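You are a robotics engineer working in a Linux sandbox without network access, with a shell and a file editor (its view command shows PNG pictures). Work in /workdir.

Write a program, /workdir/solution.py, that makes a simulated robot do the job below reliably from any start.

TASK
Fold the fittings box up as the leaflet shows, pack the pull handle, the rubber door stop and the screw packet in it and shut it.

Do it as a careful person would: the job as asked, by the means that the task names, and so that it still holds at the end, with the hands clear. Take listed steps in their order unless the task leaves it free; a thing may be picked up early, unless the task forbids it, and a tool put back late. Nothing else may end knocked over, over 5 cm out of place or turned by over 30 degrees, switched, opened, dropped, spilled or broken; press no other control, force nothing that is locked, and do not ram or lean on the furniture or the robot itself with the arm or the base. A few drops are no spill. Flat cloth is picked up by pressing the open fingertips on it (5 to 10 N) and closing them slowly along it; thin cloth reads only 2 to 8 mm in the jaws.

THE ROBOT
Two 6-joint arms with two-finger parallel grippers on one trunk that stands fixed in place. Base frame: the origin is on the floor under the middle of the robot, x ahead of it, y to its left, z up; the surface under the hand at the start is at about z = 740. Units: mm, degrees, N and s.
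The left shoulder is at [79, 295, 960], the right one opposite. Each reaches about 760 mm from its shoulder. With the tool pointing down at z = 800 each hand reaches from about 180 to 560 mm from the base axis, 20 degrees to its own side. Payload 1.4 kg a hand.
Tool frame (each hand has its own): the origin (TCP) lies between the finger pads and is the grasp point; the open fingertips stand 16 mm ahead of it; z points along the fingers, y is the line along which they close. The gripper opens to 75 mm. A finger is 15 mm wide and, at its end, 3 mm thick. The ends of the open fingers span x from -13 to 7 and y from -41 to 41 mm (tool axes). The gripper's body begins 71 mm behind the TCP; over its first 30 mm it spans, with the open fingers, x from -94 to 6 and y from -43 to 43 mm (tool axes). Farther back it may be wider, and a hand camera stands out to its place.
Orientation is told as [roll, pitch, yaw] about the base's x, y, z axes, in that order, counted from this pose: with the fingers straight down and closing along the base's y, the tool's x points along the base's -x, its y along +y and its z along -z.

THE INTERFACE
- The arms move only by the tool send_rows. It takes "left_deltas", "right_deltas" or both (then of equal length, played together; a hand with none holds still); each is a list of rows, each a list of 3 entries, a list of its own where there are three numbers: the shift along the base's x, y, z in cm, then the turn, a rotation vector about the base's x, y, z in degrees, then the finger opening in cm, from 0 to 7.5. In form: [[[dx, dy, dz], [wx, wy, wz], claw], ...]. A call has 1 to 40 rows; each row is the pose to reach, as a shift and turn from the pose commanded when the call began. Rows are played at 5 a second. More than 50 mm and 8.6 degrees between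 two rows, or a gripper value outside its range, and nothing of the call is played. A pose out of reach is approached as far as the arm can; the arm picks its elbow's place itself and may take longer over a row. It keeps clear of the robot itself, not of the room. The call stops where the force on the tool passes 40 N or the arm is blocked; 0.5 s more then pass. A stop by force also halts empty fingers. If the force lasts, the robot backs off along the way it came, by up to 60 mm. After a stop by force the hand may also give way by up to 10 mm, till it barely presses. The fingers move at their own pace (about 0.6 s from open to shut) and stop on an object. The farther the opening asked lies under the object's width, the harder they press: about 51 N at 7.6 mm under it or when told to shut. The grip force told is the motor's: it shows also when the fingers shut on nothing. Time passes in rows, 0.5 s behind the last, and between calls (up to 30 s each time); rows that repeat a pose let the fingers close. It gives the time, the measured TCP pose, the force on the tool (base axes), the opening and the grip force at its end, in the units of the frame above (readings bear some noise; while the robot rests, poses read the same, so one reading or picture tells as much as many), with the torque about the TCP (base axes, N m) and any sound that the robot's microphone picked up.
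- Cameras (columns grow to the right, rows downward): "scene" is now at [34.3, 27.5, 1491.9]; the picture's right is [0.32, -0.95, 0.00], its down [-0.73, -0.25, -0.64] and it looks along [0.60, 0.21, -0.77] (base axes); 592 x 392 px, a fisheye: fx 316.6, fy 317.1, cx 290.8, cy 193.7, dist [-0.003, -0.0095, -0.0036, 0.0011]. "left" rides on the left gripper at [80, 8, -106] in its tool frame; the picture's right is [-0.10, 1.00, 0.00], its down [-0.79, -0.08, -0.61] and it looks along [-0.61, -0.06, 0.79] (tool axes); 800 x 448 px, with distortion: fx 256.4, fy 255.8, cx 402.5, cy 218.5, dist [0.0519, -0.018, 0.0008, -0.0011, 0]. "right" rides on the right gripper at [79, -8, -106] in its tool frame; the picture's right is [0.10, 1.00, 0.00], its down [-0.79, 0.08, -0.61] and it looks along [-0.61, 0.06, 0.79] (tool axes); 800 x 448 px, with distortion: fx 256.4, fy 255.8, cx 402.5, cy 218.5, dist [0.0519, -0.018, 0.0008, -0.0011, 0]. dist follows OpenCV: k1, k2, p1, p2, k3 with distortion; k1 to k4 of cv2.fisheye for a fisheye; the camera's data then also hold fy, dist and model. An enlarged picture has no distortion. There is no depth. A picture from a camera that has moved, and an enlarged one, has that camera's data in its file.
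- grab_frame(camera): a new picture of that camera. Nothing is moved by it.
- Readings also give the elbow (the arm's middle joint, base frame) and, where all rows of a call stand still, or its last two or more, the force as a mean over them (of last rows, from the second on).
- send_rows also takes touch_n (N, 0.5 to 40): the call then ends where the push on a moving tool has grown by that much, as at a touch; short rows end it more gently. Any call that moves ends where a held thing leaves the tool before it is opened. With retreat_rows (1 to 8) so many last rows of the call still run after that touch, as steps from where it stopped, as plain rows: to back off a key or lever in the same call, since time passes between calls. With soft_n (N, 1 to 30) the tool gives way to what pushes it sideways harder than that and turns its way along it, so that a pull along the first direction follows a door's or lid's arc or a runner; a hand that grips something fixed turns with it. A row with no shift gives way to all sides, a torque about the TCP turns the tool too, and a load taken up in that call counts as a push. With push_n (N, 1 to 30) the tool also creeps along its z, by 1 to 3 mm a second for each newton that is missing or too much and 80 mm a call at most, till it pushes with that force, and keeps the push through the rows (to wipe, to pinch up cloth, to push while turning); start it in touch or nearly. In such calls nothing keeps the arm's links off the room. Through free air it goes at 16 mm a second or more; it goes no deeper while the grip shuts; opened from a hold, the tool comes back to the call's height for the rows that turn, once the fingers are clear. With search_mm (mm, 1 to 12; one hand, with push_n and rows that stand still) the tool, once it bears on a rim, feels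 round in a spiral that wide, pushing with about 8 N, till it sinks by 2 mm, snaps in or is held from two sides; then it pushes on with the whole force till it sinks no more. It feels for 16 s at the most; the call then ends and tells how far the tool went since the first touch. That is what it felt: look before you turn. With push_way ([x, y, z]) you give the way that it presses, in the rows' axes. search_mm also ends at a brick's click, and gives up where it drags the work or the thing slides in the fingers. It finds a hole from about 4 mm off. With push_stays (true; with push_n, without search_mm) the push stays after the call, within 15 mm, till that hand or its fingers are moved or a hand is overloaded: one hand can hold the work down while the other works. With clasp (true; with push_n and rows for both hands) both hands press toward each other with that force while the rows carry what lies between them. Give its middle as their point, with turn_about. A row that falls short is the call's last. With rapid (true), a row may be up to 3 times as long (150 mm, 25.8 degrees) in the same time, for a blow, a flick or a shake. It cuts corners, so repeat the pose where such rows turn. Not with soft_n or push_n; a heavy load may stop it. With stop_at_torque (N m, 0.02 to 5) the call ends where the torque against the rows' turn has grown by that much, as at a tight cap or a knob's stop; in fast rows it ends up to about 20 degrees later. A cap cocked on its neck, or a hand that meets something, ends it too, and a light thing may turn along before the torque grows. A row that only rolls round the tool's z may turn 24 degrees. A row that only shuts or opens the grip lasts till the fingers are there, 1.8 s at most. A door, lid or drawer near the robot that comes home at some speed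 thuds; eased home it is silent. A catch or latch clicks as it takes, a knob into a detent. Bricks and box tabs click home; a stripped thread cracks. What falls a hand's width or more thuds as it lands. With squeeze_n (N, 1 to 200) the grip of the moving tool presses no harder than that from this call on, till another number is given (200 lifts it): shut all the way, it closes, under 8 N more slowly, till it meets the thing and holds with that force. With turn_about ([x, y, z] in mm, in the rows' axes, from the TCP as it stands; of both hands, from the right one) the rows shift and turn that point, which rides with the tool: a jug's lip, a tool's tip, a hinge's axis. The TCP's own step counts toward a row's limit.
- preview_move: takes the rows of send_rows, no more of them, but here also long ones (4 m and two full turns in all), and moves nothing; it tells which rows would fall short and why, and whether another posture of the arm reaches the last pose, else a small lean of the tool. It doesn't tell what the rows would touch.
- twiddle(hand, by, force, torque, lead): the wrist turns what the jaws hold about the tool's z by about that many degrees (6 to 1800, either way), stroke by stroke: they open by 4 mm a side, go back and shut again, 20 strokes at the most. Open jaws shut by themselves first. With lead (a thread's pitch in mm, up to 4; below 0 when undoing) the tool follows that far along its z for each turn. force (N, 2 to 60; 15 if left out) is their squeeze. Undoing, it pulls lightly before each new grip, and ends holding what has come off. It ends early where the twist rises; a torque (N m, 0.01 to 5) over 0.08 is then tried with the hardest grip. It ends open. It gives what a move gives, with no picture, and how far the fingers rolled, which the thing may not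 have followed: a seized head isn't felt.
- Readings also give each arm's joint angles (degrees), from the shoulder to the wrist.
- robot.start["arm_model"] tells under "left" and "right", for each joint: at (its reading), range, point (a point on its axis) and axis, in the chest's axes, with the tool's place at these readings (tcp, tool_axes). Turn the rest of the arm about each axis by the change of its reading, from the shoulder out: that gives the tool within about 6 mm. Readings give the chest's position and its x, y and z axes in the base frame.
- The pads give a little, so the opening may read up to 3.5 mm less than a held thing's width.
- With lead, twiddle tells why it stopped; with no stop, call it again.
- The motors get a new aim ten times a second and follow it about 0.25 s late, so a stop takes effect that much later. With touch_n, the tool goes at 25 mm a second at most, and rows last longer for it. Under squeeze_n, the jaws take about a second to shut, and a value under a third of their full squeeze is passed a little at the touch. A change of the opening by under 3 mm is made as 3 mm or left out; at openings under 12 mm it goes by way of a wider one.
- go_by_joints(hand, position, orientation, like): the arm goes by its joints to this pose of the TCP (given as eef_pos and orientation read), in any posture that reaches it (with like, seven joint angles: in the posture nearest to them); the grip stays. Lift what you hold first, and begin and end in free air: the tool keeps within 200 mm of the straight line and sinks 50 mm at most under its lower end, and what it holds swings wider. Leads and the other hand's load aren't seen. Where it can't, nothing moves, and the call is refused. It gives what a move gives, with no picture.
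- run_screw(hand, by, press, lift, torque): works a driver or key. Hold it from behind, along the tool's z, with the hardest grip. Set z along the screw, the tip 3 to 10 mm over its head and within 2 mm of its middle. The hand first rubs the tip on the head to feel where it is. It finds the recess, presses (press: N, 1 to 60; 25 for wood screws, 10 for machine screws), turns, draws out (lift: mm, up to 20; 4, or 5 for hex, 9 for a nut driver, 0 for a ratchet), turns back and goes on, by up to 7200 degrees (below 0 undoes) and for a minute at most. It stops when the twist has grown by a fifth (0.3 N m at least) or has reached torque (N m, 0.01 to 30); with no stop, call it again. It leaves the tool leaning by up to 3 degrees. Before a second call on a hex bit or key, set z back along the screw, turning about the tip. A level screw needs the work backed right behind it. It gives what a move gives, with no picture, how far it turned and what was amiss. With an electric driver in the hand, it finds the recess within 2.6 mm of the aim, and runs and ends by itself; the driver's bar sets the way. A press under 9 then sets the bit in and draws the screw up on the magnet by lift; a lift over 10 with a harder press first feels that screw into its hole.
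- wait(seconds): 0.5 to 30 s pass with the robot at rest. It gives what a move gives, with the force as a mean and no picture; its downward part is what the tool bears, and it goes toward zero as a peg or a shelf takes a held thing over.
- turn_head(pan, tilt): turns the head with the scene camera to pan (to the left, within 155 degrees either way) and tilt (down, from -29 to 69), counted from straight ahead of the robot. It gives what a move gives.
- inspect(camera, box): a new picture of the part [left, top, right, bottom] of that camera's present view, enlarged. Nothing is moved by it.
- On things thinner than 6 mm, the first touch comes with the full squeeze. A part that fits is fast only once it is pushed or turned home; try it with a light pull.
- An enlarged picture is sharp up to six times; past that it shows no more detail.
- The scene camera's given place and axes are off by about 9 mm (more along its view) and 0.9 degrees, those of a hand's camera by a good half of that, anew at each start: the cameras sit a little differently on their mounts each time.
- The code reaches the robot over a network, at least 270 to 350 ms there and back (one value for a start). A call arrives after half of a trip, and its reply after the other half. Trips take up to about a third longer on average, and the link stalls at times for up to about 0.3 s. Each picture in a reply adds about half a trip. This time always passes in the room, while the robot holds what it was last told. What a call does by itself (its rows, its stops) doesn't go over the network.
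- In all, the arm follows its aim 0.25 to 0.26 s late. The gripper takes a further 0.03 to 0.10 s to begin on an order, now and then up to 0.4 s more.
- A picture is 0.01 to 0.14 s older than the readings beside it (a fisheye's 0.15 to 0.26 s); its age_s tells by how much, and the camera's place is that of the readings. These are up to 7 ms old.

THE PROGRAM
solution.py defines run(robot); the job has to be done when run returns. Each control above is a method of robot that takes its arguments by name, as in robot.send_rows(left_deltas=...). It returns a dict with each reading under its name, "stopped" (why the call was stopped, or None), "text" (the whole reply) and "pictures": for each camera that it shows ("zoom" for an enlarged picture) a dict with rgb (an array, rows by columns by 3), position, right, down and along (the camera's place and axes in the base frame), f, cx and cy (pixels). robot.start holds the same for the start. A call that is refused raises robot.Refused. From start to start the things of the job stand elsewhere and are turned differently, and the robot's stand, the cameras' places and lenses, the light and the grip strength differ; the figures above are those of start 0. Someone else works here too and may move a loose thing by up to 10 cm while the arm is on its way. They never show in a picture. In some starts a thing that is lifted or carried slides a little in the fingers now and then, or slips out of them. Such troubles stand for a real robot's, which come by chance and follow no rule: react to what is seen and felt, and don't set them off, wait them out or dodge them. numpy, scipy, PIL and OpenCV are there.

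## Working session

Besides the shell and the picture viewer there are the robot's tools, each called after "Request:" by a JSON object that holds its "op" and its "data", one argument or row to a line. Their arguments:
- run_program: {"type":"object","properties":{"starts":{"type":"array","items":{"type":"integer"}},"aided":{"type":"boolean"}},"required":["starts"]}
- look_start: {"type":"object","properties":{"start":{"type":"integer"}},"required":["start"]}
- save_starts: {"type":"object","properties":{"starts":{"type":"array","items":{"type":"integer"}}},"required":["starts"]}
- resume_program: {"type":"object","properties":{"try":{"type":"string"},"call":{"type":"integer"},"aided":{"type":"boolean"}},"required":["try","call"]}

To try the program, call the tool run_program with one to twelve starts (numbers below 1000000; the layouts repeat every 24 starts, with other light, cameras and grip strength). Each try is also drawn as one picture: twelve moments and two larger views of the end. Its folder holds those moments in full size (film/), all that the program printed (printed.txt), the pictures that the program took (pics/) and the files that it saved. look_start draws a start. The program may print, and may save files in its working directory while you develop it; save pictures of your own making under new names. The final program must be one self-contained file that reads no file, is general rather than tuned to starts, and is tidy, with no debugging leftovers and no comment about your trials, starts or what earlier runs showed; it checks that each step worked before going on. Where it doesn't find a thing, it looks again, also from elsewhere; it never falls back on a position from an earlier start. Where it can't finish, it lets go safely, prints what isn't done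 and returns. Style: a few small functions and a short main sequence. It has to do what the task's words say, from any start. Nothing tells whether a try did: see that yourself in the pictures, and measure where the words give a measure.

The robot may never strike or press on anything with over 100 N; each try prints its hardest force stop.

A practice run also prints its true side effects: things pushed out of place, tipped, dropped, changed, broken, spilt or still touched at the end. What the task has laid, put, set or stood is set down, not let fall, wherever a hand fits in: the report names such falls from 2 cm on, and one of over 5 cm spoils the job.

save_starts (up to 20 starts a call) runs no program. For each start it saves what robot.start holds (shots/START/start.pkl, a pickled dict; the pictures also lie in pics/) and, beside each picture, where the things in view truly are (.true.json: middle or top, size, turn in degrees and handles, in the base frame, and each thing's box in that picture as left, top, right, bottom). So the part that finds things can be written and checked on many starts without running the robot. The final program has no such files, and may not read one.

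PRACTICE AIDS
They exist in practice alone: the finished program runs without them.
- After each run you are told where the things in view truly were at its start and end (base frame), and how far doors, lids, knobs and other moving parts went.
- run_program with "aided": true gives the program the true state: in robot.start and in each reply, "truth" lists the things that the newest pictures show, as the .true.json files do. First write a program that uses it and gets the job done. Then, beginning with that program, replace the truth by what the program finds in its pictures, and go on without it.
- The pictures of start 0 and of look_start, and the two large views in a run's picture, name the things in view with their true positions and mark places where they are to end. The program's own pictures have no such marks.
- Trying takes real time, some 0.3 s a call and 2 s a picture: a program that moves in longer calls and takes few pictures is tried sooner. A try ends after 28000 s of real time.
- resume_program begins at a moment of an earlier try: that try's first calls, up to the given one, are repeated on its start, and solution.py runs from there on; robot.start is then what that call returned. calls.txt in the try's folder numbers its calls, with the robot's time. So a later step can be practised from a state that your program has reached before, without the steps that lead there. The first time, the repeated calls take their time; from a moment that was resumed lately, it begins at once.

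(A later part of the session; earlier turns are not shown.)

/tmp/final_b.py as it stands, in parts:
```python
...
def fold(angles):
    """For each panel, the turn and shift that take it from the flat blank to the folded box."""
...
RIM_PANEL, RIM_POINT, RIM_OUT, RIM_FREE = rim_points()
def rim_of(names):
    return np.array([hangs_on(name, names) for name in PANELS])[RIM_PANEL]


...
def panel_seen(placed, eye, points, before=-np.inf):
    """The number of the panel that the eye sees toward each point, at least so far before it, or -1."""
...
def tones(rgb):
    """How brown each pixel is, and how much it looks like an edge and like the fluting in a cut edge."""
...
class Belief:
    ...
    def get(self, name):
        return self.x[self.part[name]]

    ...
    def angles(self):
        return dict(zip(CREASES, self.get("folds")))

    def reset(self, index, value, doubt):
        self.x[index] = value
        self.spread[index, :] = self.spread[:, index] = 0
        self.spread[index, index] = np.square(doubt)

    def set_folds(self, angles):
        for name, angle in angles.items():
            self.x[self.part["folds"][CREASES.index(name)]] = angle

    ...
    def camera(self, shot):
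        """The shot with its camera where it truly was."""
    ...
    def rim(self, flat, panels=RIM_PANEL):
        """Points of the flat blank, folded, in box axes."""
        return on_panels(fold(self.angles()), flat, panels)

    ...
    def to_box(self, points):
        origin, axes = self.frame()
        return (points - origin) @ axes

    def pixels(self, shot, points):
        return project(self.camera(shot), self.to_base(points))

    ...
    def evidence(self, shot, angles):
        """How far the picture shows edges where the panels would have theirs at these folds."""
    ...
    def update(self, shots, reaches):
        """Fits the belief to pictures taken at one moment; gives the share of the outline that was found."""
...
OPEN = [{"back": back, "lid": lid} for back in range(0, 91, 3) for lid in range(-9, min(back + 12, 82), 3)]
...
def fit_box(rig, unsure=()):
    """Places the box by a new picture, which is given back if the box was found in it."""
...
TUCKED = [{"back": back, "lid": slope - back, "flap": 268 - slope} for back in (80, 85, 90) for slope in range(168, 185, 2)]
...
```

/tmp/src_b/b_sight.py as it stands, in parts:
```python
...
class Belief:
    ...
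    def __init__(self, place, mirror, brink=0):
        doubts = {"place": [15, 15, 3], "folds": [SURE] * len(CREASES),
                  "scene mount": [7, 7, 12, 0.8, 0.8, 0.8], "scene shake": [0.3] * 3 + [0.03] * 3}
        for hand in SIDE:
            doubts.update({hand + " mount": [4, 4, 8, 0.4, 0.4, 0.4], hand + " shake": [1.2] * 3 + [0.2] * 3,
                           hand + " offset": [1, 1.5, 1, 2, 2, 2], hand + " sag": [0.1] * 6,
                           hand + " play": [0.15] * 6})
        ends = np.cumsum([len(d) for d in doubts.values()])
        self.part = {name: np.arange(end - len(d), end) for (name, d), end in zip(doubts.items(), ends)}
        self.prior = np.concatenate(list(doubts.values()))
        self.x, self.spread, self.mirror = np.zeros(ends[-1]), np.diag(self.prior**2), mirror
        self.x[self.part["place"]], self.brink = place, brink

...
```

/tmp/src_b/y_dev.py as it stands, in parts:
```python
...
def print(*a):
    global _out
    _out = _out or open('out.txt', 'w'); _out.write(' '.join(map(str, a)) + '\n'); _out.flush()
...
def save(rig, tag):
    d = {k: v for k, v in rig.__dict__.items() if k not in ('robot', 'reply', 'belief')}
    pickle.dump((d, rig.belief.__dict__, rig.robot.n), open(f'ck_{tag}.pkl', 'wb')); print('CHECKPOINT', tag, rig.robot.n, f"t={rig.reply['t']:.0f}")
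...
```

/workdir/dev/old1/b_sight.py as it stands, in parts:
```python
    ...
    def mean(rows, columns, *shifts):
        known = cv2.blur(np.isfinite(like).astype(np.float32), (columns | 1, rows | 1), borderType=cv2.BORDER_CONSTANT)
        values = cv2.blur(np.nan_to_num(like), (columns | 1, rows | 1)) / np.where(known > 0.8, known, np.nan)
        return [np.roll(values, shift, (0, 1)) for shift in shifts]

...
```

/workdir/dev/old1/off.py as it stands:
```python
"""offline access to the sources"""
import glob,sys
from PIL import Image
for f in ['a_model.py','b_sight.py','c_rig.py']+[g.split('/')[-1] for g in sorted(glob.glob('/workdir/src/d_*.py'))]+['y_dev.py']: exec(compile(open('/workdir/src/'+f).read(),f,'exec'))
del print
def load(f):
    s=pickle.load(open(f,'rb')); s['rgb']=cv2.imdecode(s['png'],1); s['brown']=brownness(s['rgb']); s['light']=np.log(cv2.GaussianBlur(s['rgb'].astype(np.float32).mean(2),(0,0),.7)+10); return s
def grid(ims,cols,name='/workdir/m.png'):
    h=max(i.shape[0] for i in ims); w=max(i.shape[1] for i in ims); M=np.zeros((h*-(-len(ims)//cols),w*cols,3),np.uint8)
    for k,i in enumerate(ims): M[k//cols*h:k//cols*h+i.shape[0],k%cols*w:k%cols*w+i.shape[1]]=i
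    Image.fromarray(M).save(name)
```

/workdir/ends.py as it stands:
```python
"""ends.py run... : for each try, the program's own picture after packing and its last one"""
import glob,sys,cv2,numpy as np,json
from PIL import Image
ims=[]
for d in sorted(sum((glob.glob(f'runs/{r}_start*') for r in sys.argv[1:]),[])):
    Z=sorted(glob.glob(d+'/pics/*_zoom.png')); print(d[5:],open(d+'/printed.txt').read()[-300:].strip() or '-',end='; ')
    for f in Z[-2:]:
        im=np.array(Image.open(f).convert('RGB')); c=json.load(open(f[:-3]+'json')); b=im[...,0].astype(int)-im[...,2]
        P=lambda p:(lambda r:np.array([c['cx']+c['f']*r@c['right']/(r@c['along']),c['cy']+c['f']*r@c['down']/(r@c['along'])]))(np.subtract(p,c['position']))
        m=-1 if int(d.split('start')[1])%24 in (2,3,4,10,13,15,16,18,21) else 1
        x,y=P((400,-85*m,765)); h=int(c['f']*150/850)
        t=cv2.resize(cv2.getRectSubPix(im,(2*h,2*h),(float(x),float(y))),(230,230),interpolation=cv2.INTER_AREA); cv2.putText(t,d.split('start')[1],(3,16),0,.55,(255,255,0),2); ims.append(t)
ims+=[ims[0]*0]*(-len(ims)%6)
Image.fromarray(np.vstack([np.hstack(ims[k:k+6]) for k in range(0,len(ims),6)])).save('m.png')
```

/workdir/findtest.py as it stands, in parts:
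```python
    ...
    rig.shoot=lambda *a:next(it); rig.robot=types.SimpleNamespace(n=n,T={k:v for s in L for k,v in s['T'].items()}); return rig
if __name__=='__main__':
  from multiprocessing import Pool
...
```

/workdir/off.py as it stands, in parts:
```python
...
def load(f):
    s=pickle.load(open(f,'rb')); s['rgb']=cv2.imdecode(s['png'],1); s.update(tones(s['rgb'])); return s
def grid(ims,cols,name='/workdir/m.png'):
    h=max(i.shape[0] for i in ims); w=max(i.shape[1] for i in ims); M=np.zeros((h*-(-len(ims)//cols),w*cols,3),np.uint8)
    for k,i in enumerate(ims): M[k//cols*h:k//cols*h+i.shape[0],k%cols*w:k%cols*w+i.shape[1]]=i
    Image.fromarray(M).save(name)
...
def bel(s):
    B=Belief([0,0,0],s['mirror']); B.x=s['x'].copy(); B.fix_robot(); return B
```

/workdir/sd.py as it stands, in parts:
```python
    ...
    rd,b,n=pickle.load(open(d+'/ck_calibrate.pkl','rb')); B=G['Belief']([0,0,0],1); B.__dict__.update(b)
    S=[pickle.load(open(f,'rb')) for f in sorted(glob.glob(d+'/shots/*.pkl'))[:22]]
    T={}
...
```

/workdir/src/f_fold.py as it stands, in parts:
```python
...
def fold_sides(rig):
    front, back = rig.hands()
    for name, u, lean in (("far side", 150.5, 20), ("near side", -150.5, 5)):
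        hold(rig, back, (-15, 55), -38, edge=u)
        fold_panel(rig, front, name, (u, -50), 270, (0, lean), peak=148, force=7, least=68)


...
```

Request:
{"op": "run_program", "data": {
  "starts": [240,241,242,243,244,245]
}}

```text
start 240: the program ran to its end; ended at 987 s after 339 calls; force stops 0; side effects: none; picture: runs/086_start240/film.png
truly, at the start (base frame, mm): fittings box middle [345.0, -37.0, 741.0], turned 20.0 degrees; pull handle middle [533.0, 265.0, 750.0], turned -34.0 degrees; fittings box inside top [344.0, -36.0, 743.0], turned 20.0 degrees; rubber door stop middle [571.0, 407.0, 750.0], turned -9.0 degrees; screw packet middle [680.0, -237.0, 750.0], turned -61.0 degrees; fittings box right lid wing middle [384.0, 191.0, 741.0], turned to 0.0 degrees (shut 90.0, open 0.0); fittings box lid middle [277.0, 148.0, 741.0], turned to -0.0 degrees (shut 90.0, open 0.0); fittings box right back ear middle [428.0, 101.0, 741.0], turned to 0.0 degrees (shut 90.0, open 0.0); fittings box lid flap middle [245.0, 234.0, 741.0], turned to 0.0 degrees (shut 90.0, open 0.0); fittings box back wall middle [310.0, 58.0, 741.0], turned to -0.0 degrees (shut 90.0, open 0.0); fittings box left side middle [226.0, -81.0, 741.0], turned to 0.0 degrees (shut 90.0, open 0.0); fittings box left back ear middle [192.0, 14.0, 741.0], turned to 0.0 degrees (shut 90.0, open 0.0); fittings box left front ear middle [262.0, -177.0, 741.0], turned to -0.0 degrees (shut 90.0, open 0.0); fittings box front wall middle [380.0, -132.0, 741.0], turned to -0.0 degrees (shut 90.0, open 0.0); fittings box left lid wing middle [167.0, 111.0, 741.0], turned to 0.0 degrees (shut 90.0, open 0.0); fittings box right side middle [463.0, 6.0, 741.0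], turned to 0.0 degrees (shut 90.0, open 0.0)
truly, at the end (base frame, mm): fittings box middle [391.0, -100.0, 741.0], turned 0.0 degrees; rubber door stop middle [327.0, -108.0, 753.0], turned -25.0 degrees; electric cross screwdriver middle [484.0, 520.0, 899.0], turned -90.0 degrees; screw block middle [370.0, 540.0, 750.0], turned -90.0 degrees; way bar (green end pushed in: it drives in; red: o middle [479.0, 520.0, 848.0], slid to 5.0 (shut -5.0, open 5.0); electric cross screwdriver shaft middle [485.0, 520.0, 795.0], turned to -0.0 degrees (shut 0.0, open 360.0); tool block middle [485.0, 520.0, 775.0], turned -90.0 degrees; fittings box wall top middle [391.0, -173.0, 791.0], turned to 87.4 degrees (shut 90.0, open 0.0); nylon wheel middle [300.0, 780.0, 745.0], turned -90.0 degrees; fittings box front wall middle [391.0, -176.0, 766.0], turned to 89.4 degrees (shut 90.0, open 0.0); fittings box inner wall middle [391.0, -169.0, 767.0], turned to 91.8 degrees (shut 90.0, open 0.0); fittings box lid flap middle [391.0, -165.0, 764.0], turned to 84.6 degrees (shut 90.0, open 0.0); fittings box left side middle [289.0, -100.0, 766.0], turned to 89.7 degrees (shut 90.0, open 0.0); fittings box left lid wing middle [294.0, -95.0, 768.0], turned to 90.5 degrees (shut 90.0, open 0.0)
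truly, parts that move: fittings box right lid wing turns from 90 (shut) to 0 (open) degrees: 0 at the start, 0 to 172 on the way, 92.2 at the end; fittings box lid turns from 90 (shut) to 0 (open) degrees: -0 at the start, -0 to 95 on the way, 95 at the end; fittings box right back ear turns from 90 (shut) to 0 (open) degrees: 0 at the start, -13.3 to 164.4 on the way, 89.5 at the end; fittings box lid flap turns from 90 (shut) to 0 (open) degrees: 0 at the start, 0 to 101.4 on the way, 84.6 at the end; fittings box back wall turns from 90 (shut) to 0 (open) degrees: -0 at the start, -0.1 to 90.5 on the way, 87.6 at the end; fittings box left side turns from 90 (shut) to 0 (open) degrees: 0 at the start, 0 to 140 on the way, 89.7 at the end; fittings box left back ear turns from 90 (shut) to 0 (open) degrees: 0 at the start, -11.2 to 163.7 on the way, 89.6 at the end; fittings box left front ear turns from 90 (shut) to 0 (open) degrees: -0 at the start, -11.2 to 139.6 on the way, 89.6 at the end

start 241: the program ran to its end; ended at 936 s after 327 calls; force stops 0; side effects: none; picture: runs/086_start241/film.png
truly, at the start (base frame, mm): fittings box middle [489.0, -105.0, 741.0], turned 2.0 degrees; pull handle middle [587.0, 306.0, 750.0], turned -35.0 degrees; fittings box inside top [489.0, -104.0, 743.0], turned 2.0 degrees; rubber door stop middle [446.0, 262.0, 750.0], turned -62.0 degrees; screw packet middle [679.0, -95.0, 750.0], turned 38.0 degrees; hanger screw middle [470.0, 478.0, 762.0], turned 0.0 degrees; hanger screw middle [470.0, 453.0, 762.0], turned 0.0 degrees; hanger screw middle [470.0, 503.0, 762.0], turned 0.0 degrees; hub cap middle [400.0, 605.0, 745.0], turned 0.0 degrees; hanger screw middle [470.0, 528.0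, 762.0], turned 0.0 degrees; screw block middle [470.0, 490.0, 750.0], turned -90.0 degrees; hub cap middle [400.0, 660.0, 745.0], turned 0.0 degrees; electric cross screwdriver middle [584.0, 470.0, 899.0], turned -90.0 degrees; way bar (green end pushed in: it drives in; red: o middle [579.0, 470.0, 848.0], slid to 5.0 (shut -5.0, open 5.0); electric cross screwdriver shaft middle [585.0, 470.0, 795.0], turned to -0.0 degrees (shut 0.0, open 360.0); fittings box left front ear middle [367.0, -212.0, 741.0], turned to -0.0 degrees (shut 90.0, open 0.0)
truly, at the end (base frame, mm): fittings box middle [391.0, -108.0, 741.0], turned -1.0 degrees; rubber door stop middle [331.0, -116.0, 753.0], turned -48.0 degrees; hanger screw middle [470.0, 478.0, 762.0], turned 0.0 degrees; hanger screw middle [470.0, 453.0, 762.0], turned 0.0 degrees; hanger screw middle [470.0, 503.0, 762.0], turned 0.0 degrees; hanger screw middle [470.0, 528.0, 762.0], turned 0.0 degrees; screw block middle [470.0, 490.0, 750.0], turned -90.0 degrees; electric cross screwdriver middle [584.0, 470.0, 899.0], turned -90.0 degrees; way bar (green end pushed in: it drives in; red: o middle [579.0, 470.0, 848.0], slid to 5.0 (shut -5.0, open 5.0); fittings box wall top middle [389.0, -182.0, 791.0], turned to 89.6 degrees (shut 90.0, open 0.0); nylon wheel middle [400.0, 730.0, 745.0], turned -90.0 degrees; fittings box front wall middle [389.0, -185.0, 766.0], turned to 89.4 degrees (shut 90.0, open 0.0); fittings box inner wall middle [389.0, -178.0, 766.0], turned to 89.5 degrees (shut 90.0, open 0.0); electric cross screwdriver shaft middle [585.0, 470.0, 795.0], turned to -0.0 degrees (shut 0.0, open 360.0); fittings box lid flap middle [389.0, -173.0, 764.0], turned to 84.7 degrees (shut 90.0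, open 0.0); tool block middle [585.0, 470.0, 775.0], turned -90.0 degrees
truly, parts that move: way bar (green end pushed in: it drives in; red: o slides from -5 (shut) to 5 (open) mm: 5 at the start, 5 to 5 on the way, 5 at the end; electric cross screwdriver shaft turns from 0 (shut) to 360 (open) degrees: -0 at the start, -0 to -0 on the way, -0 at the end; fittings box left front ear turns from 90 (shut) to 0 (open) degrees: -0 at the start, -8 to 138.3 on the way, 89.6 at the end; fittings box left side turns from 90 (shut) to 0 (open) degrees: 0 at the start, 0 to 139 on the way, 89.7 at the end; fittings box left lid wing turns from 90 (shut) to 0 (open) degrees: 0 at the start, 0 to 172 on the way, 90.4 at the end; fittings box inner wall turns from 90 (shut) to 0 (open) degrees: -0 at the start, -0 to 102.5 on the way, 89.5 at the end; fittings box wall top turns from 90 (shut) to 0 (open) degrees: -0 at the start, -0.3 to 97.6 on the way, 89.6 at the end; fittings box lid flap turns from 90 (shut) to 0 (open) degrees: 0 at the start, 0 to 108.9 on the way, 84.7 at the end

start 242: the program ran to its end; ended at 1000 s after 334 calls; force stops 0; side effects: none; picture: runs/086_start242/film.png
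truly, at the start (base frame, mm): fittings box middle [345.0, 123.0, 741.0], turned 153.0 degrees; pull handle middle [246.0, 372.0, 750.0], turned 102.0 degrees; fittings box inside top [344.0, 121.0, 743.0], turned 153.0 degrees; rubber door stop middle [517.0, 322.0, 750.0], turned 25.0 degrees; screw packet middle [452.0, -214.0, 750.0], turned -142.0 degrees; fittings box right front ear middle [279.0, 272.0, 741.0], turned to -0.0 degrees (shut 90.0, open 0.0); fittings box wall top middle [404.0, 238.0, 741.0], turned to -0.0 degrees (shut 90.0, open 0.0); fittings box inner wall middle [416.0, 262.0, 741.0], turned to -0.0 degrees (shut 90.0, open 0.0); fittings box lid middle [254.0, -52.0, 741.0], turned to 0.0 degrees (shut 90.0, open 0.0); fittings box front wall middle [391.0, 213.0, 741.0], turned to -0.0 degrees (shut 90.0, open 0.0); fittings box back wall middle [298.0, 33.0, 741.0], turned to -0.0 degrees (shut 90.0, open 0.0); fittings box right side middle [232.0, 181.0, 741.0], turned to 0.0 degrees (shut 90.0, open 0.0); fittings box right lid wing middle [150.0, -2.0, 741.0], turned to 0.0 degrees (shut 90.0, open 0.0); fittings box left lid wing middle [356.0, -108.0, 741.0], turned to 0.0 degrees (shut 90.0, open 0.0); fittings box lid flap middle [212.0, -134.0, 741.0], turned to 0.0 degrees (shut 90.0, open 0.0); fittings box right back ear middle [186.0, 91.0, 741.0], turned to 0.0 degrees (shut 90.0, open 0.0)
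truly, at the end (base frame, mm): fittings box middle [392.0, 88.0, 741.0], turned 180.0 degrees; rubber door stop middle [331.0, 110.0, 753.0], turned 26.0 degrees; electric cross screwdriver middle [434.0, 570.0, 899.0], turned -90.0 degrees; screw block middle [320.0, 590.0, 750.0], turned -90.0 degrees; tool block middle [435.0, 570.0, 775.0], turned -90.0 degrees; hub cap middle [250.0, 705.0, 745.0], turned 0.0 degrees; hub cap middle [250.0, 760.0, 745.0], turned 0.0 degrees; fittings box wall top middle [392.0, 161.0, 791.0], turned to 87.7 degrees (shut 90.0, open 0.0); fittings box front wall middle [392.0, 165.0, 766.0], turned to 89.4 degrees (shut 90.0, open 0.0); fittings box inner wall middle [392.0, 157.0, 767.0], turned to 91.5 degrees (shut 90.0, open 0.0); fittings box lid flap middle [392.0, 153.0, 764.0], turned to 84.6 degrees (shut 90.0, open 0.0)
truly, parts that move: fittings box right front ear turns from 90 (shut) to 0 (open) degrees: -0 at the start, -7.2 to 138.7 on the way, 89.6 at the end; fittings box wall top turns from 90 (shut) to 0 (open) degrees: -0 at the start, -0.3 to 87.8 on the way, 87.7 at the end; fittings box inner wall turns from 90 (shut) to 0 (open) degrees: -0 at the start, -0 to 109.3 on the way, 91.5 at the end; fittings box lid turns from 90 (shut) to 0 (open) degrees: 0 at the start, -0.1 to 95.1 on the way, 95 at the end; fittings box front wall turns from 90 (shut) to 0 (open) degrees: -0 at the start, -0.1 to 90.6 on the way, 89.4 at the end; fittings box back wall turns from 90 (shut) to 0 (open) degrees: -0 at the start, -0.1 to 90.5 on the way, 87.6 at the end; fittings box right side turns from 90 (shut) to 0 (open) degrees: 0 at the start, 0 to 138.6 on the way, 89.7 at the end; fittings box right lid wing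 turns from 90 (shut) to 0 (open) degrees: 0 at the start, 0 to 172 on the way, 90.2 at the end

start 243: the program ran to its end; ended at 1039 s after 366 calls; force stops 0; side effects: none; picture: runs/086_start243/film.png
truly, at the start (base frame, mm): fittings box middle [422.0, -105.0, 741.0], turned -169.0 degrees; pull handle middle [515.0, 173.0, 750.0], turned -90.0 degrees; fittings box inside top [422.0, -107.0, 743.0], turned -169.0 degrees; rubber door stop middle [348.0, 220.0, 750.0], turned -158.0 degrees; screw packet middle [745.0, -393.0, 750.0], turned 98.0 degrees; hanger screw middle [470.0, 503.0, 762.0], turned 0.0 degrees; hanger screw middle [470.0, 478.0, 762.0], turned 0.0 degrees; hanger screw middle [470.0, 528.0, 762.0], turned 0.0 degrees; hanger screw middle [470.0, 453.0, 762.0], turned 0.0 degrees; screw block middle [470.0, 490.0, 750.0], turned -90.0 degrees; hub cap middle [400.0, 605.0, 745.0], turned 0.0 degrees; fittings box right back ear middle [318.0, -228.0, 741.0], turned to 0.0 degrees (shut 90.0, open 0.0); electric cross screwdriver middle [584.0, 470.0, 899.0], turned -90.0 degrees; fittings box back wall middle [442.0, -204.0, 741.0], turned to -0.0 degrees (shut 90.0, open 0.0); fittings box right lid wing middle [348.0, -324.0, 741.0], turned to 0.0 degrees (shut 90.0, open 0.0); way bar (green end pushed in: it drives in; red: o middle [579.0, 470.0, 848.0], slid to 5.0 (shut -5.0, open 5.0)
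truly, at the end (base frame, mm): fittings box middle [390.0, 93.0, 741.0], turned -178.0 degrees; pull handle middle [404.0, 57.0, 753.0], turned 2.0 degrees; rubber door stop middle [337.0, 110.0, 753.0], turned -140.0 degrees; screw packet middle [419.0, 106.0, 753.0], turned 2.0 degrees; hub cap middle [400.0, 605.0, 745.0], turned 0.0 degrees; hanger screw middle [470.0, 453.0, 762.0], turned 0.0 degrees; hanger screw middle [470.0, 478.0, 762.0], turned 0.0 degrees; hanger screw middle [470.0, 503.0, 762.0], turned 0.0 degrees; hanger screw middle [470.0, 528.0, 762.0], turned 0.0 degrees; screw block middle [470.0, 490.0, 750.0], turned -90.0 degrees; electric cross screwdriver middle [584.0, 470.0, 899.0], turned -90.0 degrees; way bar (green end pushed in: it drives in; red: o middle [579.0, 470.0, 848.0], slid to 5.0 (shut -5.0, open 5.0); fittings box wall top middle [388.0, 166.0, 790.0], turned to 91.8 degrees (shut 90.0, open 0.0); fittings box front wall middle [387.0, 170.0, 766.0], turned to 89.4 degrees (shut 90.0, open 0.0); fittings box inner wall middle [388.0, 162.0, 766.0], turned to 87.4 degrees (shut 90.0, open 0.0); fittings box lid flap middle [388.0, 158.0, 764.0], turned to 84.6 degrees (shut 90.0, open 0.0)
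truly, parts that move: fittings box right back ear turns from 90 (shut) to 0 (open) degrees: 0 at the start, -15.6 to 165.2 on the way, 89.4 at the end; fittings box back wall turns from 90 (shut) to 0 (open) degrees: -0 at the start, -1.9 to 90.5 on the way, 87.6 at the end; fittings box right lid wing turns from 90 (shut) to 0 (open) degrees: 0 at the start, 0 to 172 on the way, 90.4 at the end; way bar (green end pushed in: it drives in; red: o slides from -5 (shut) to 5 (open) mm: 5 at the start, 5 to 5 on the way, 5 at the end; fittings box lid flap turns from 90 (shut) to 0 (open) degrees: 0 at the start, 0 to 108.2 on the way, 84.6 at the end; fittings box right side turns from 90 (shut) to 0 (open) degrees: 0 at the start, 0 to 142.1 on the way, 89.7 at the end; fittings box lid turns from 90 (shut) to 0 (open) degrees: 0 at the start, -1 to 95.1 on the way, 95.1 at the end; fittings box right front ear turns from 90 (shut) to 0 (open) degrees: -0 at the start, -15.6 to 137.6 on the way, 89.6 at the end

start 244: the program ran to its end; ended at 900 s after 308 calls; force stops 0; side effects: none; picture: runs/086_start244/film.png
truly, at the start (base frame, mm): fittings box middle [369.0, 29.0, 741.0], turned 156.0 degrees; pull handle middle [519.0, 348.0, 750.0], turned -47.0 degrees; fittings box inside top [368.0, 28.0, 743.0], turned 156.0 degrees; rubber door stop middle [329.0, 322.0, 750.0], turned -165.0 degrees; screw packet middle [448.0, -376.0, 750.0], turned -45.0 degrees; fittings box right front ear middle [296.0, 174.0, 741.0], turned to -0.0 degrees (shut 90.0, open 0.0); fittings box right side middle [254.0, 81.0, 741.0], turned to 0.0 degrees (shut 90.0, open 0.0); fittings box back wall middle [327.0, -63.0, 741.0], turned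 to -0.0 degrees (shut 90.0, open 0.0); fittings box right back ear middle [213.0, -11.0, 741.0], turned to 0.0 degrees (shut 90.0, open 0.0); fittings box front wall middle [410.0, 121.0, 741.0], turned to -0.0 degrees (shut 90.0, open 0.0); fittings box wall top middle [422.0, 147.0, 741.0], turned to -0.0 degrees (shut 90.0, open 0.0); fittings box lid middle [288.0, -151.0, 741.0], turned to 0.0 degrees (shut 90.0, open 0.0); fittings box right lid wing middle [181.0, -106.0, 741.0], turned to 0.0 degrees (shut 90.0, open 0.0); fittings box inner wall middle [433.0, 172.0, 741.0], turned to -0.0 degrees (shut 90.0, open 0.0); fittings box lid flap middle [250.0, -234.0, 741.0], turned to 0.0 degrees (shut 90.0, open 0.0); fittings box left back ear middle [442.0, -114.0, 741.0], turned to 0.0 degrees (shut 90.0, open 0.0)
truly, at the end (base frame, mm): fittings box middle [387.0, 82.0, 741.0], turned -180.0 degrees; rubber door stop middle [327.0, 99.0, 753.0], turned -139.0 degrees; hanger screw middle [370.0, 478.0, 762.0], turned 0.0 degrees; hanger screw middle [370.0, 453.0, 762.0], turned 0.0 degrees; electric cross screwdriver middle [484.0, 470.0, 899.0], turned -90.0 degrees; hanger screw middle [370.0, 503.0, 762.0], turned 0.0 degrees; hanger screw middle [370.0, 528.0, 762.0], turned 0.0 degrees; screw block middle [370.0, 490.0, 750.0], turned -90.0 degrees; way bar (green end pushed in: it drives in; red: o middle [479.0, 470.0, 848.0], slid to 5.0 (shut -5.0, open 5.0); electric cross screwdriver shaft middle [485.0, 470.0, 795.0], turned to -0.0 degrees (shut 0.0, open 360.0); tool block middle [485.0, 470.0, 775.0], turned -90.0 degrees; nylon wheel middle [300.0, 730.0, 745.0], turned -90.0 degrees; fittings box wall top middle [386.0, 155.0, 791.0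], turned to 87.6 degrees (shut 90.0, open 0.0); fittings box front wall middle [386.0, 159.0, 766.0], turned to 89.4 degrees (shut 90.0, open 0.0); fittings box inner wall middle [386.0, 151.0, 767.0], turned to 91.5 degrees (shut 90.0, open 0.0); nylon wheel middle [300.0, 805.0, 745.0], turned -90.0 degrees
truly, parts that move: fittings box right front ear turns from 90 (shut) to 0 (open) degrees: -0 at the start, -7.6 to 140.9 on the way, 89.6 at the end; fittings box right side turns from 90 (shut) to 0 (open) degrees: 0 at the start, 0 to 138.8 on the way, 89.7 at the end; fittings box back wall turns from 90 (shut) to 0 (open) degrees: -0 at the start, -0.1 to 90.5 on the way, 87.6 at the end; fittings box right back ear turns from 90 (shut) to 0 (open) degrees: 0 at the start, -7.5 to 164.2 on the way, 89.6 at the end; fittings box front wall turns from 90 (shut) to 0 (open) degrees: -0 at the start, -0.1 to 91.5 on the way, 89.4 at the end; fittings box wall top turns from 90 (shut) to 0 (open) degrees: -0 at the start, -0 to 93.5 on the way, 87.6 at the end; fittings box lid turns from 90 (shut) to 0 (open) degrees: 0 at the start, 0 to 95 on the way, 95 at the end; fittings box right lid wing turns from 90 (shut) to 0 (open) degrees: 0 at the start, 0 to 172 on the way, 90.4 at the end

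start 245: the program ran to its end; ended at 1054 s after 356 calls; force stops 0; side effects: none; picture: runs/086_start245/film.png
truly, at the start (base frame, mm): fittings box middle [455.0, -45.0, 741.0], turned -22.0 degrees; pull handle middle [651.0, 240.0, 750.0], turned 128.0 degrees; fittings box inside top [456.0, -44.0, 743.0], turned -22.0 degrees; rubber door stop middle [505.0, 334.0, 750.0], turned 179.0 degrees; screw packet middle [641.0, -370.0, 750.0], turned 121.0 degrees; fittings box left lid wing middle [424.0, 184.0, 741.0], turned to 0.0 degrees (shut 90.0, open 0.0); fittings box left back ear middle [377.0, 96.0, 741.0], turned to 0.0 degrees (shut 90.0, open 0.0); fittings box left side middle [338.0, 3.0, 741.0], turned to 0.0 degrees (shut 90.0, open 0.0); fittings box lid middle [530.0, 137.0, 741.0], turned to 0.0 degrees (shut 90.0, open 0.0); fittings box left front ear middle [300.0, -92.0, 741.0], turned to -0.0 degrees (shut 90.0, open 0.0); fittings box back wall middle [494.0, 48.0, 741.0], turned to -0.0 degrees (shut 90.0, open 0.0); fittings box inner wall middle [396.0, -190.0, 741.0], turned to -0.0 degrees (shut 90.0, open 0.0); fittings box wall top middle [406.0, -165.0, 741.0], turned to -0.0 degrees (shut 90.0, open 0.0); fittings box lid flap middle [565.0, 222.0, 741.0], turned to 0.0 degrees (shut 90.0, open 0.0); fittings box front wall middle [417.0, -139.0, 741.0], turned to -0.0 degrees (shut 90.0, open 0.0); hanger screw middle [470.0, 453.0, 762.0], turned 0.0 degrees
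truly, at the end (base frame, mm): fittings box middle [381.0, -94.0, 741.0], turned -1.0 degrees; rubber door stop middle [324.0, -102.0, 753.0], turned 179.0 degrees; hanger screw middle [470.0, 478.0, 762.0], turned 0.0 degrees; hanger screw middle [470.0, 453.0, 762.0], turned 0.0 degrees; hanger screw middle [470.0, 503.0, 762.0], turned 0.0 degrees; hanger screw middle [470.0, 528.0, 762.0], turned 0.0 degrees; screw block middle [470.0, 490.0, 750.0], turned -90.0 degrees; electric cross screwdriver middle [584.0, 470.0, 899.0], turned -90.0 degrees; way bar (green end pushed in: it drives in; red: o middle [579.0, 470.0, 848.0], slid to 5.0 (shut -5.0, open 5.0); fittings box wall top middle [380.0, -167.0, 791.0], turned to 88.0 degrees (shut 90.0, open 0.0); nylon wheel middle [400.0, 730.0, 745.0], turned -90.0 degrees; fittings box front wall middle [380.0, -171.0, 766.0], turned to 89.4 degrees (shut 90.0, open 0.0); fittings box inner wall middle [380.0, -164.0, 767.0], turned to 91.8 degrees (shut 90.0, open 0.0); electric cross screwdriver shaft middle [585.0, 470.0, 795.0], turned to -0.0 degrees (shut 0.0, open 360.0); fittings box lid flap middle [380.0, -159.0, 764.0], turned to 83.8 degrees (shut 90.0, open 0.0); tool block middle [585.0, 470.0, 775.0], turned -90.0 degrees
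truly, parts that move: fittings box left lid wing turns from 90 (shut) to 0 (open) degrees: 0 at the start, 0 to 172 on the way, 89.7 at the end; fittings box left back ear turns from 90 (shut) to 0 (open) degrees: 0 at the start, -7.4 to 163.4 on the way, 89.4 at the end; fittings box left side turns from 90 (shut) to 0 (open) degrees: 0 at the start, 0 to 138.7 on the way, 89.7 at the end; fittings box lid turns from 90 (shut) to 0 (open) degrees: 0 at the start, 0 to 95.1 on the way, 95.1 at the end; fittings box left front ear turns from 90 (shut) to 0 (open) degrees: -0 at the start, -7.4 to 139.1 on the way, 89.6 at the end; fittings box back wall turns from 90 (shut) to 0 (open) degrees: -0 at the start, -0.1 to 90.6 on the way, 87.6 at the end; fittings box inner wall turns from 90 (shut) to 0 (open) degrees: -0 at the start, -0 to 102.1 on the way, 91.8 at the end; fittings box wall top turns from 90 (shut) to 0 (open) degrees: -0 at the start, -0.1 to 92.7 on the way, 88 at the end
```

```bash
cd /workdir; python3 ends.py 086
```

```text
086_start240 -; 086_start241 -; 086_start242 -; 086_start243 -; 086_start244 -; 086_start245 -; 
```

View /workdir/m.png

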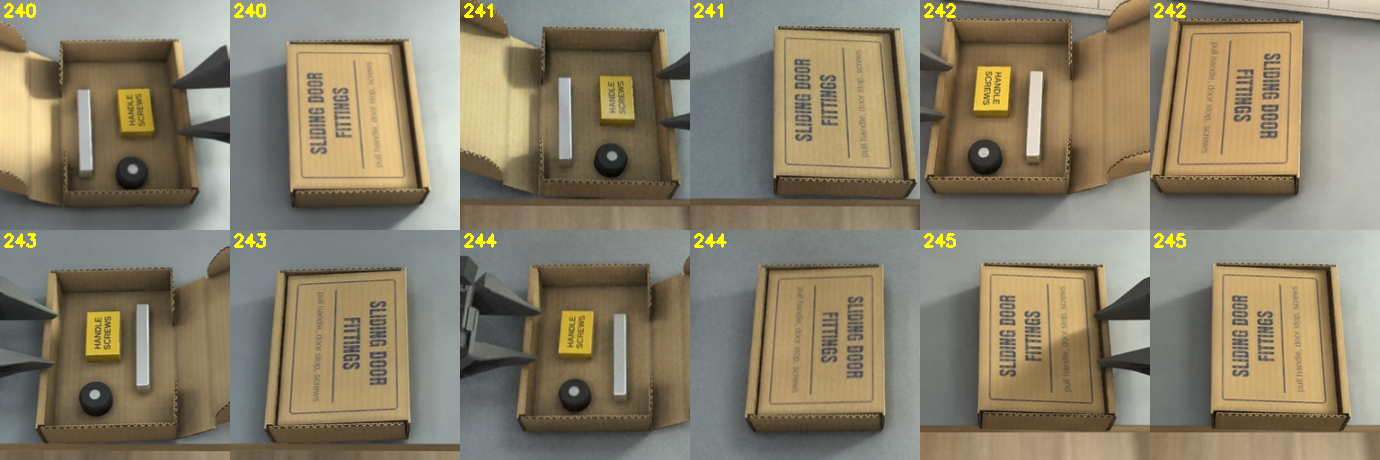

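```bash
cd /workdir; for r in 086_start245 081_start113; do tail -90 runs/$r/calls.txt | grep -v send_rows | awk '{printf "%s:%s ",$1,$4}'; echo; ls runs/$r/pics | grep png | tail -9 | tr '\n' ' '; echo; done; cat off.py; python3 - <<'P'
import glob,numpy as np,cv2
from PIL import Image
rows=[]
for r in ('086_start245','081_start113'):
    Z=sorted(glob.glob(f'runs/{r}/pics/*_zoom.png'))[-5 if '245' in r else -8:][:5]
    rows.append(np.hstack([cv2.resize(np.array(Image.open(f).convert('RGB')),(360,270),interpolation=cv2.INTER_AREA)[40:240,60:340] for f in Z]))
Image.fromarray(np.vstack(rows)).save('m.png')
P
```

```text
272:inspect 273:grab_frame 274:inspect 275:inspect 276:preview_move 278:grab_frame 280:grab_frame 289:inspect 290:grab_frame 291:inspect 292:inspect 293:preview_move 295:grab_frame 297:grab_frame 306:inspect 307:grab_frame 308:inspect 309:inspect 312:inspect 330:wait 331:inspect 333:inspect 336:inspect 354:wait 355:inspect 
354_zoom.png 355_scene.png 356_zoom.png 357_zoom.png 360_zoom.png 380_zoom.png 382_zoom.png 385_zoom.png 406_zoom.png 
306:inspect 307:grab_frame 308:inspect 309:inspect 310:preview_move 312:grab_frame 314:grab_frame 323:inspect 324:grab_frame 325:inspect 326:inspect 327:preview_move 329:grab_frame 331:grab_frame 340:inspect 341:grab_frame 342:inspect 343:inspect 346:inspect 364:wait 365:inspect 367:inspect 370:inspect 388:wait 389:inspect 
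391_zoom.png 392_scene.png 393_zoom.png 394_zoom.png 397_zoom.png 417_zoom.png 419_zoom.png 422_zoom.png 442_zoom.png 
"""offline access to the sources"""
import glob,sys
from PIL import Image
for f in [g.split('/')[-1] for g in sorted(glob.glob('/workdir/src/[a-y]_*.py'))]: exec(compile(open('/workdir/src/'+f).read(),f,'exec'))
del print
def load(f):
    s=pickle.load(open(f,'rb')); s['rgb']=cv2.imdecode(s['png'],1); s.update(tones(s['rgb'])); return s
def grid(ims,cols,name='/workdir/m.png'):
    h=max(i.shape[0] for i in ims); w=max(i.shape[1] for i in ims); M=np.zeros((h*-(-len(ims)//cols),w*cols,3),np.uint8)
    for k,i in enumerate(ims): M[k//cols*h:k//cols*h+i.shape[0],k%cols*w:k%cols*w+i.shape[1]]=i
    Image.fromarray(M).save(name)
import warnings; warnings.simplefilter('ignore')
def bel(s):
    B=Belief([0,0,0],s['mirror']); B.x=s['x'].copy(); B.fix_robot(); return B
```

View /workdir/m.png

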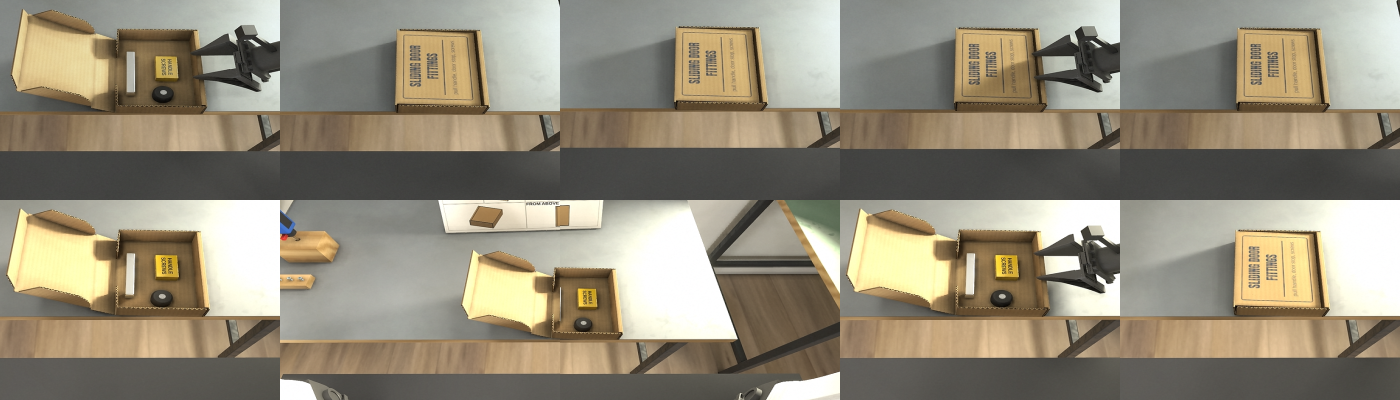

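```bash
cd /workdir; cat > sh.py <<'P'
from off import *
np.set_printoptions(precision=0)
def unaided(run,f,ref):
    c=json.load(open(f'runs/{run}/pics/{f}_zoom.json')); rgb=np.array(Image.open(f'runs/{run}/pics/{f}_zoom.png').convert('RGB'))
    s={k:np.array(v) if isinstance(v,list) else v for k,v in c.items()}
    s.update(rgb=rgb,name='scene',axes=np.array([s[k] for k in('right','down','along')]),joints=ref['joints'],gaps=ref['gaps'],x=ref['x'].copy(),mirror=ref['mirror'],T={},**tones(rgb))
    B=bel(s); s['x'][B.part['scene mount']]=0; return s
def fitted(s,brink):
    import types; B=bel(s); B.brink=brink; rig=types.SimpleNamespace(belief=B,shoot=lambda *a:s); return B,fit_box(rig,['back','lid','flap'])
def cases():
    for d in sorted(glob.glob('runs/07[789]_*')+glob.glob('runs/085*')):
        if os.path.exists(d+'/ck_shut.pkl'): yield d[5:],load(sorted(glob.glob(d+'/shots/*.pkl'))[-1]),pickle.load(open(d+'/ck_shut.pkl','rb'))[1].get('brink',0)
    ref=load(sorted(glob.glob('runs/085_start102/shots/*.pkl'))[-1])
    for r,f in (('086_start245',380),('086_start245',406),('081_start113',417),('081_start113',442)): yield r,unaided(r,f,ref),275
if __name__=='__main__':
  for n,s,br in cases():
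    B,sh=fitted(s,br); E=np.array([B.evidence(sh,a) for a in TUCKED]).reshape(3,-1)
    A=max((B.evidence(sh,{**a,'flap':B.angles()['flap']}),a['back'],a['lid']) for a in OPEN if a['back']<67)
    print(n.replace('_start',':'),B.mirror,E.max(0).astype(int),np.array(A).astype(int),'%.2f'%SHARE[-1])
P
python3 sh.py
```

```text
077:2 -1 [37 37 39 43 48 49 50 50 47] [11 66 39] 0.88
077:21 -1 [35 36 39 43 47 49 50 50 48] [ 2 66 42] 0.91
077:4 -1 [34 35 39 43 47 48 49 49 46] [-1 63 45] 0.93
077:6 1 [34 36 38 42 47 49 51 50 48] [ 2 66 48] 0.85
078:12 1 [37 36 40 44 48 50 52 55 54] [ 0 51 60] 0.92
078:13 -1 [36 38 40 45 50 51 51 50 50] [ 0 66 39] 0.90
078:14 1 [37 37 40 46 50 52 53 52 49] [ 8 66 72] 0.90
078:7 1 [37 38 41 45 51 52 52 52 50] [-11  66  33] 0.87
078:8 1 [38 38 41 45 49 50 53 55 54] [ 1 48 57] 0.90
079:15 -1 [36 37 39 45 49 51 51 50 49] [ 7 66 42] 0.89
079:17 1 [45 49 51 51 50 48 46 41 41] [-1 57 54] 0.85
079:22 1 [34 36 39 43 48 49 50 49 48] [ 0 66 42] 0.90
079:23 1 [36 37 40 44 49 50 52 51 49] [ 0 66 42] 0.87
085:102 1 [35 37 39 43 47 51 51 51 49] [-1 51 57] 0.90
085:109 -1 [34 35 38 43 49 51 52 52 49] [-6 66 45] 0.96
085:112 -1 [36 37 40 45 49 51 52 51 49] [ 1 63 45] 0.86Traceback (most recent call last):
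  File "/workdir/sh.py", line 17, in <module>
    B,sh=fitted(s,br); E=np.array([B.evidence(sh,a) for a in TUCKED]).reshape(3,-1)
                                   ~~~~~~~~~~^^^^^^
  File "b_sight.py", line 269, in evidence
  File "b_sight.py", line 159, in camera
TypeError: 'NoneType' object is not subscriptable
```

```bash
cd /workdir; grep -E "^   T" runs/079_start17/out.txt | tail -4 | cut -c1-170; grep shares runs/079_start17/out.txt; cat runs/086_start245/pics/380_zoom.json | tr -d ' \n' | cut -c1-400; echo; cat > /tmp/a.py <<'P'
import sys; sys.path.insert(0,'/workdir')
from sh import *
ims=[]
for n,s,br in cases():
    if n in('079_start17','085_start102'):
        B,sh=fitted(s,br); print(n,br,B.get('place'),s['T']['fittings box']['centre'] if 'fittings box' in s['T'] else '',s['position'])
        for sl in (183,172):
            B.set_folds(dict(back=88,lid=sl-88,flap=268-sl)); im=cv2.resize(s['rgb'],None,fx=2,fy=2,interpolation=cv2.INTER_CUBIC)
            P=B.rim(RIM_POINT); vis=panel_seen(fold(B.angles()),B.to_box(B.camera(s)['position']),P,8)<0; px=B.pixels(s,P)*2+.5
            for p,v,l in zip(px,vis,rim_of(['lid'])):
                if v: cv2.circle(im,tuple(int(round(a)) for a in p),1,(255,0,0) if l else (0,255,255),-1)
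            c=px.mean(0).astype(int); ims.append(cv2.resize(cv2.getRectSubPix(im,(560,560),(float(c[0]),float(c[1]))),(380,380),interpolation=cv2.INTER_AREA))
grid(ims,4)
P
python3 /tmp/a.py
```

```text
   T 359 lid=94 flap=86 
   T 361  
   T 363  
   T 368  | saw back=90 lid=84(94) flap=94(85) fit 0.85 err [-3.3  7.9  0.9]
shares [1.0, 1.0, 1.0, 1.0, 0.98, 0.82, 0.88, 0.92, 0.91, 1.0, 1.0, 1.0] [2.2 7.8 1.8]
{"position":[24.4,-0.0,1476.0],"right":[-0.0009,-1.0,0.0],"down":[-0.8828,0.0008,-0.4698],"along":[0.4698,-0.0004,-0.8828],"f":728.8,"cx":274.3,"cy":239.8,"age_s":0.204}

079_start17 296.0 [389. -92.   1.] [392.0, -100.0, 741.0] [  24.   -0. 1476.]
085_start102 185.0 [ 392. -114.   -1.] [398.0, -117.0, 741.0] [  24.   -0. 1476.]
```

View /workdir/m.png

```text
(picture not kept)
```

```bash
cd /workdir; cat > /tmp/a.py <<'P'
import sys; sys.path.insert(0,'/workdir')
from sh import *
for n,s,br in cases():
    if not s['T']:
        B=bel(s); B.set_folds(dict(back=88,lid=95,flap=85)); B.brink=0; best=[]
        for dz in (-16,-8,0,8,16):
            for dx in (-20,0,20):
                B=bel(s); B.x[B.part['scene mount'][2]]=dz; B.reset(B.part['place'],[390+dx,-90,0],(15,15,4)); best.append((B.update([s],(24,12,6,3)),dz,dx,B.x.copy()))
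        s['x']=max(best)[-1]; br=s['x'][0]-100
    B,sh=fitted(s,br)
    if not sh: print(n,'no fit'); continue
    V=[dict(sh,position=sh['position']+d*X) for d in range(-8,9)]; W=[B.evidence(v,{'near side':90}) for v in V]; k=np.argmax(W)
    E0,E=(np.array([B.evidence(v,a) for a in TUCKED]).reshape(3,-1).max(0) for v in (sh,V[k]))
    print(n.replace('_start',':'),'shift',k-8,'before',168+2*E0.argmax(),'after',168+2*E.argmax(),E.astype(int))
P
python3 /tmp/a.py
```

```text
077:2 shift 1 before 182 after 180 [38 38 40 47 49 49 50 50 47]
077:21 shift 2 before 180 after 180 [37 39 43 49 50 50 51 50 47]
077:4 shift 2 before 180 after 178 [36 38 43 48 49 50 49 48 46]
077:6 shift 2 before 180 after 178 [37 38 42 49 50 51 51 50 47]
078:12 shift 1 before 182 after 182 [37 38 41 48 50 53 56 56 54]
078:13 shift 1 before 180 after 180 [37 39 42 48 51 51 51 50 50]
078:14 shift 1 before 180 after 178 [37 40 43 49 52 53 53 52 49]
078:7 shift 1 before 180 after 180 [38 40 43 49 52 52 53 52 50]
078:8 shift 1 before 182 after 182 [38 39 42 47 50 52 56 56 55]
079:15 shift 2 before 180 after 176 [38 39 45 50 51 51 51 50 49]
079:17 shift -6 before 174 after 180 [37 38 42 50 52 53 53 53 52]
079:22 shift 1 before 180 after 180 [35 37 41 47 49 50 50 49 48]
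079:23 shift 1 before 180 after 180 [36 38 40 48 50 51 52 51 49]
085:102 shift 1 before 180 after 178 [36 38 41 46 49 52 51 50 49]
085:109 shift 2 before 180 after 180 [36 38 44 50 52 52 52 52 49]
085:112 shift 1 before 180 after 178 [37 39 42 49 51 52 52 51 49]
086:245 shift -1 before 178 after 178 [38 42 45 48 50 51 50 50 46]
086:245 shift -4 before 172 after 178 [39 41 45 48 49 51 50 49 46]
081:113 shift -7 before 172 after 178 [39 40 44 50 53 54 54 53 53]
081:113 shift -7 before 172 after 178 [38 39 43 50 53 54 53 53 52]
```

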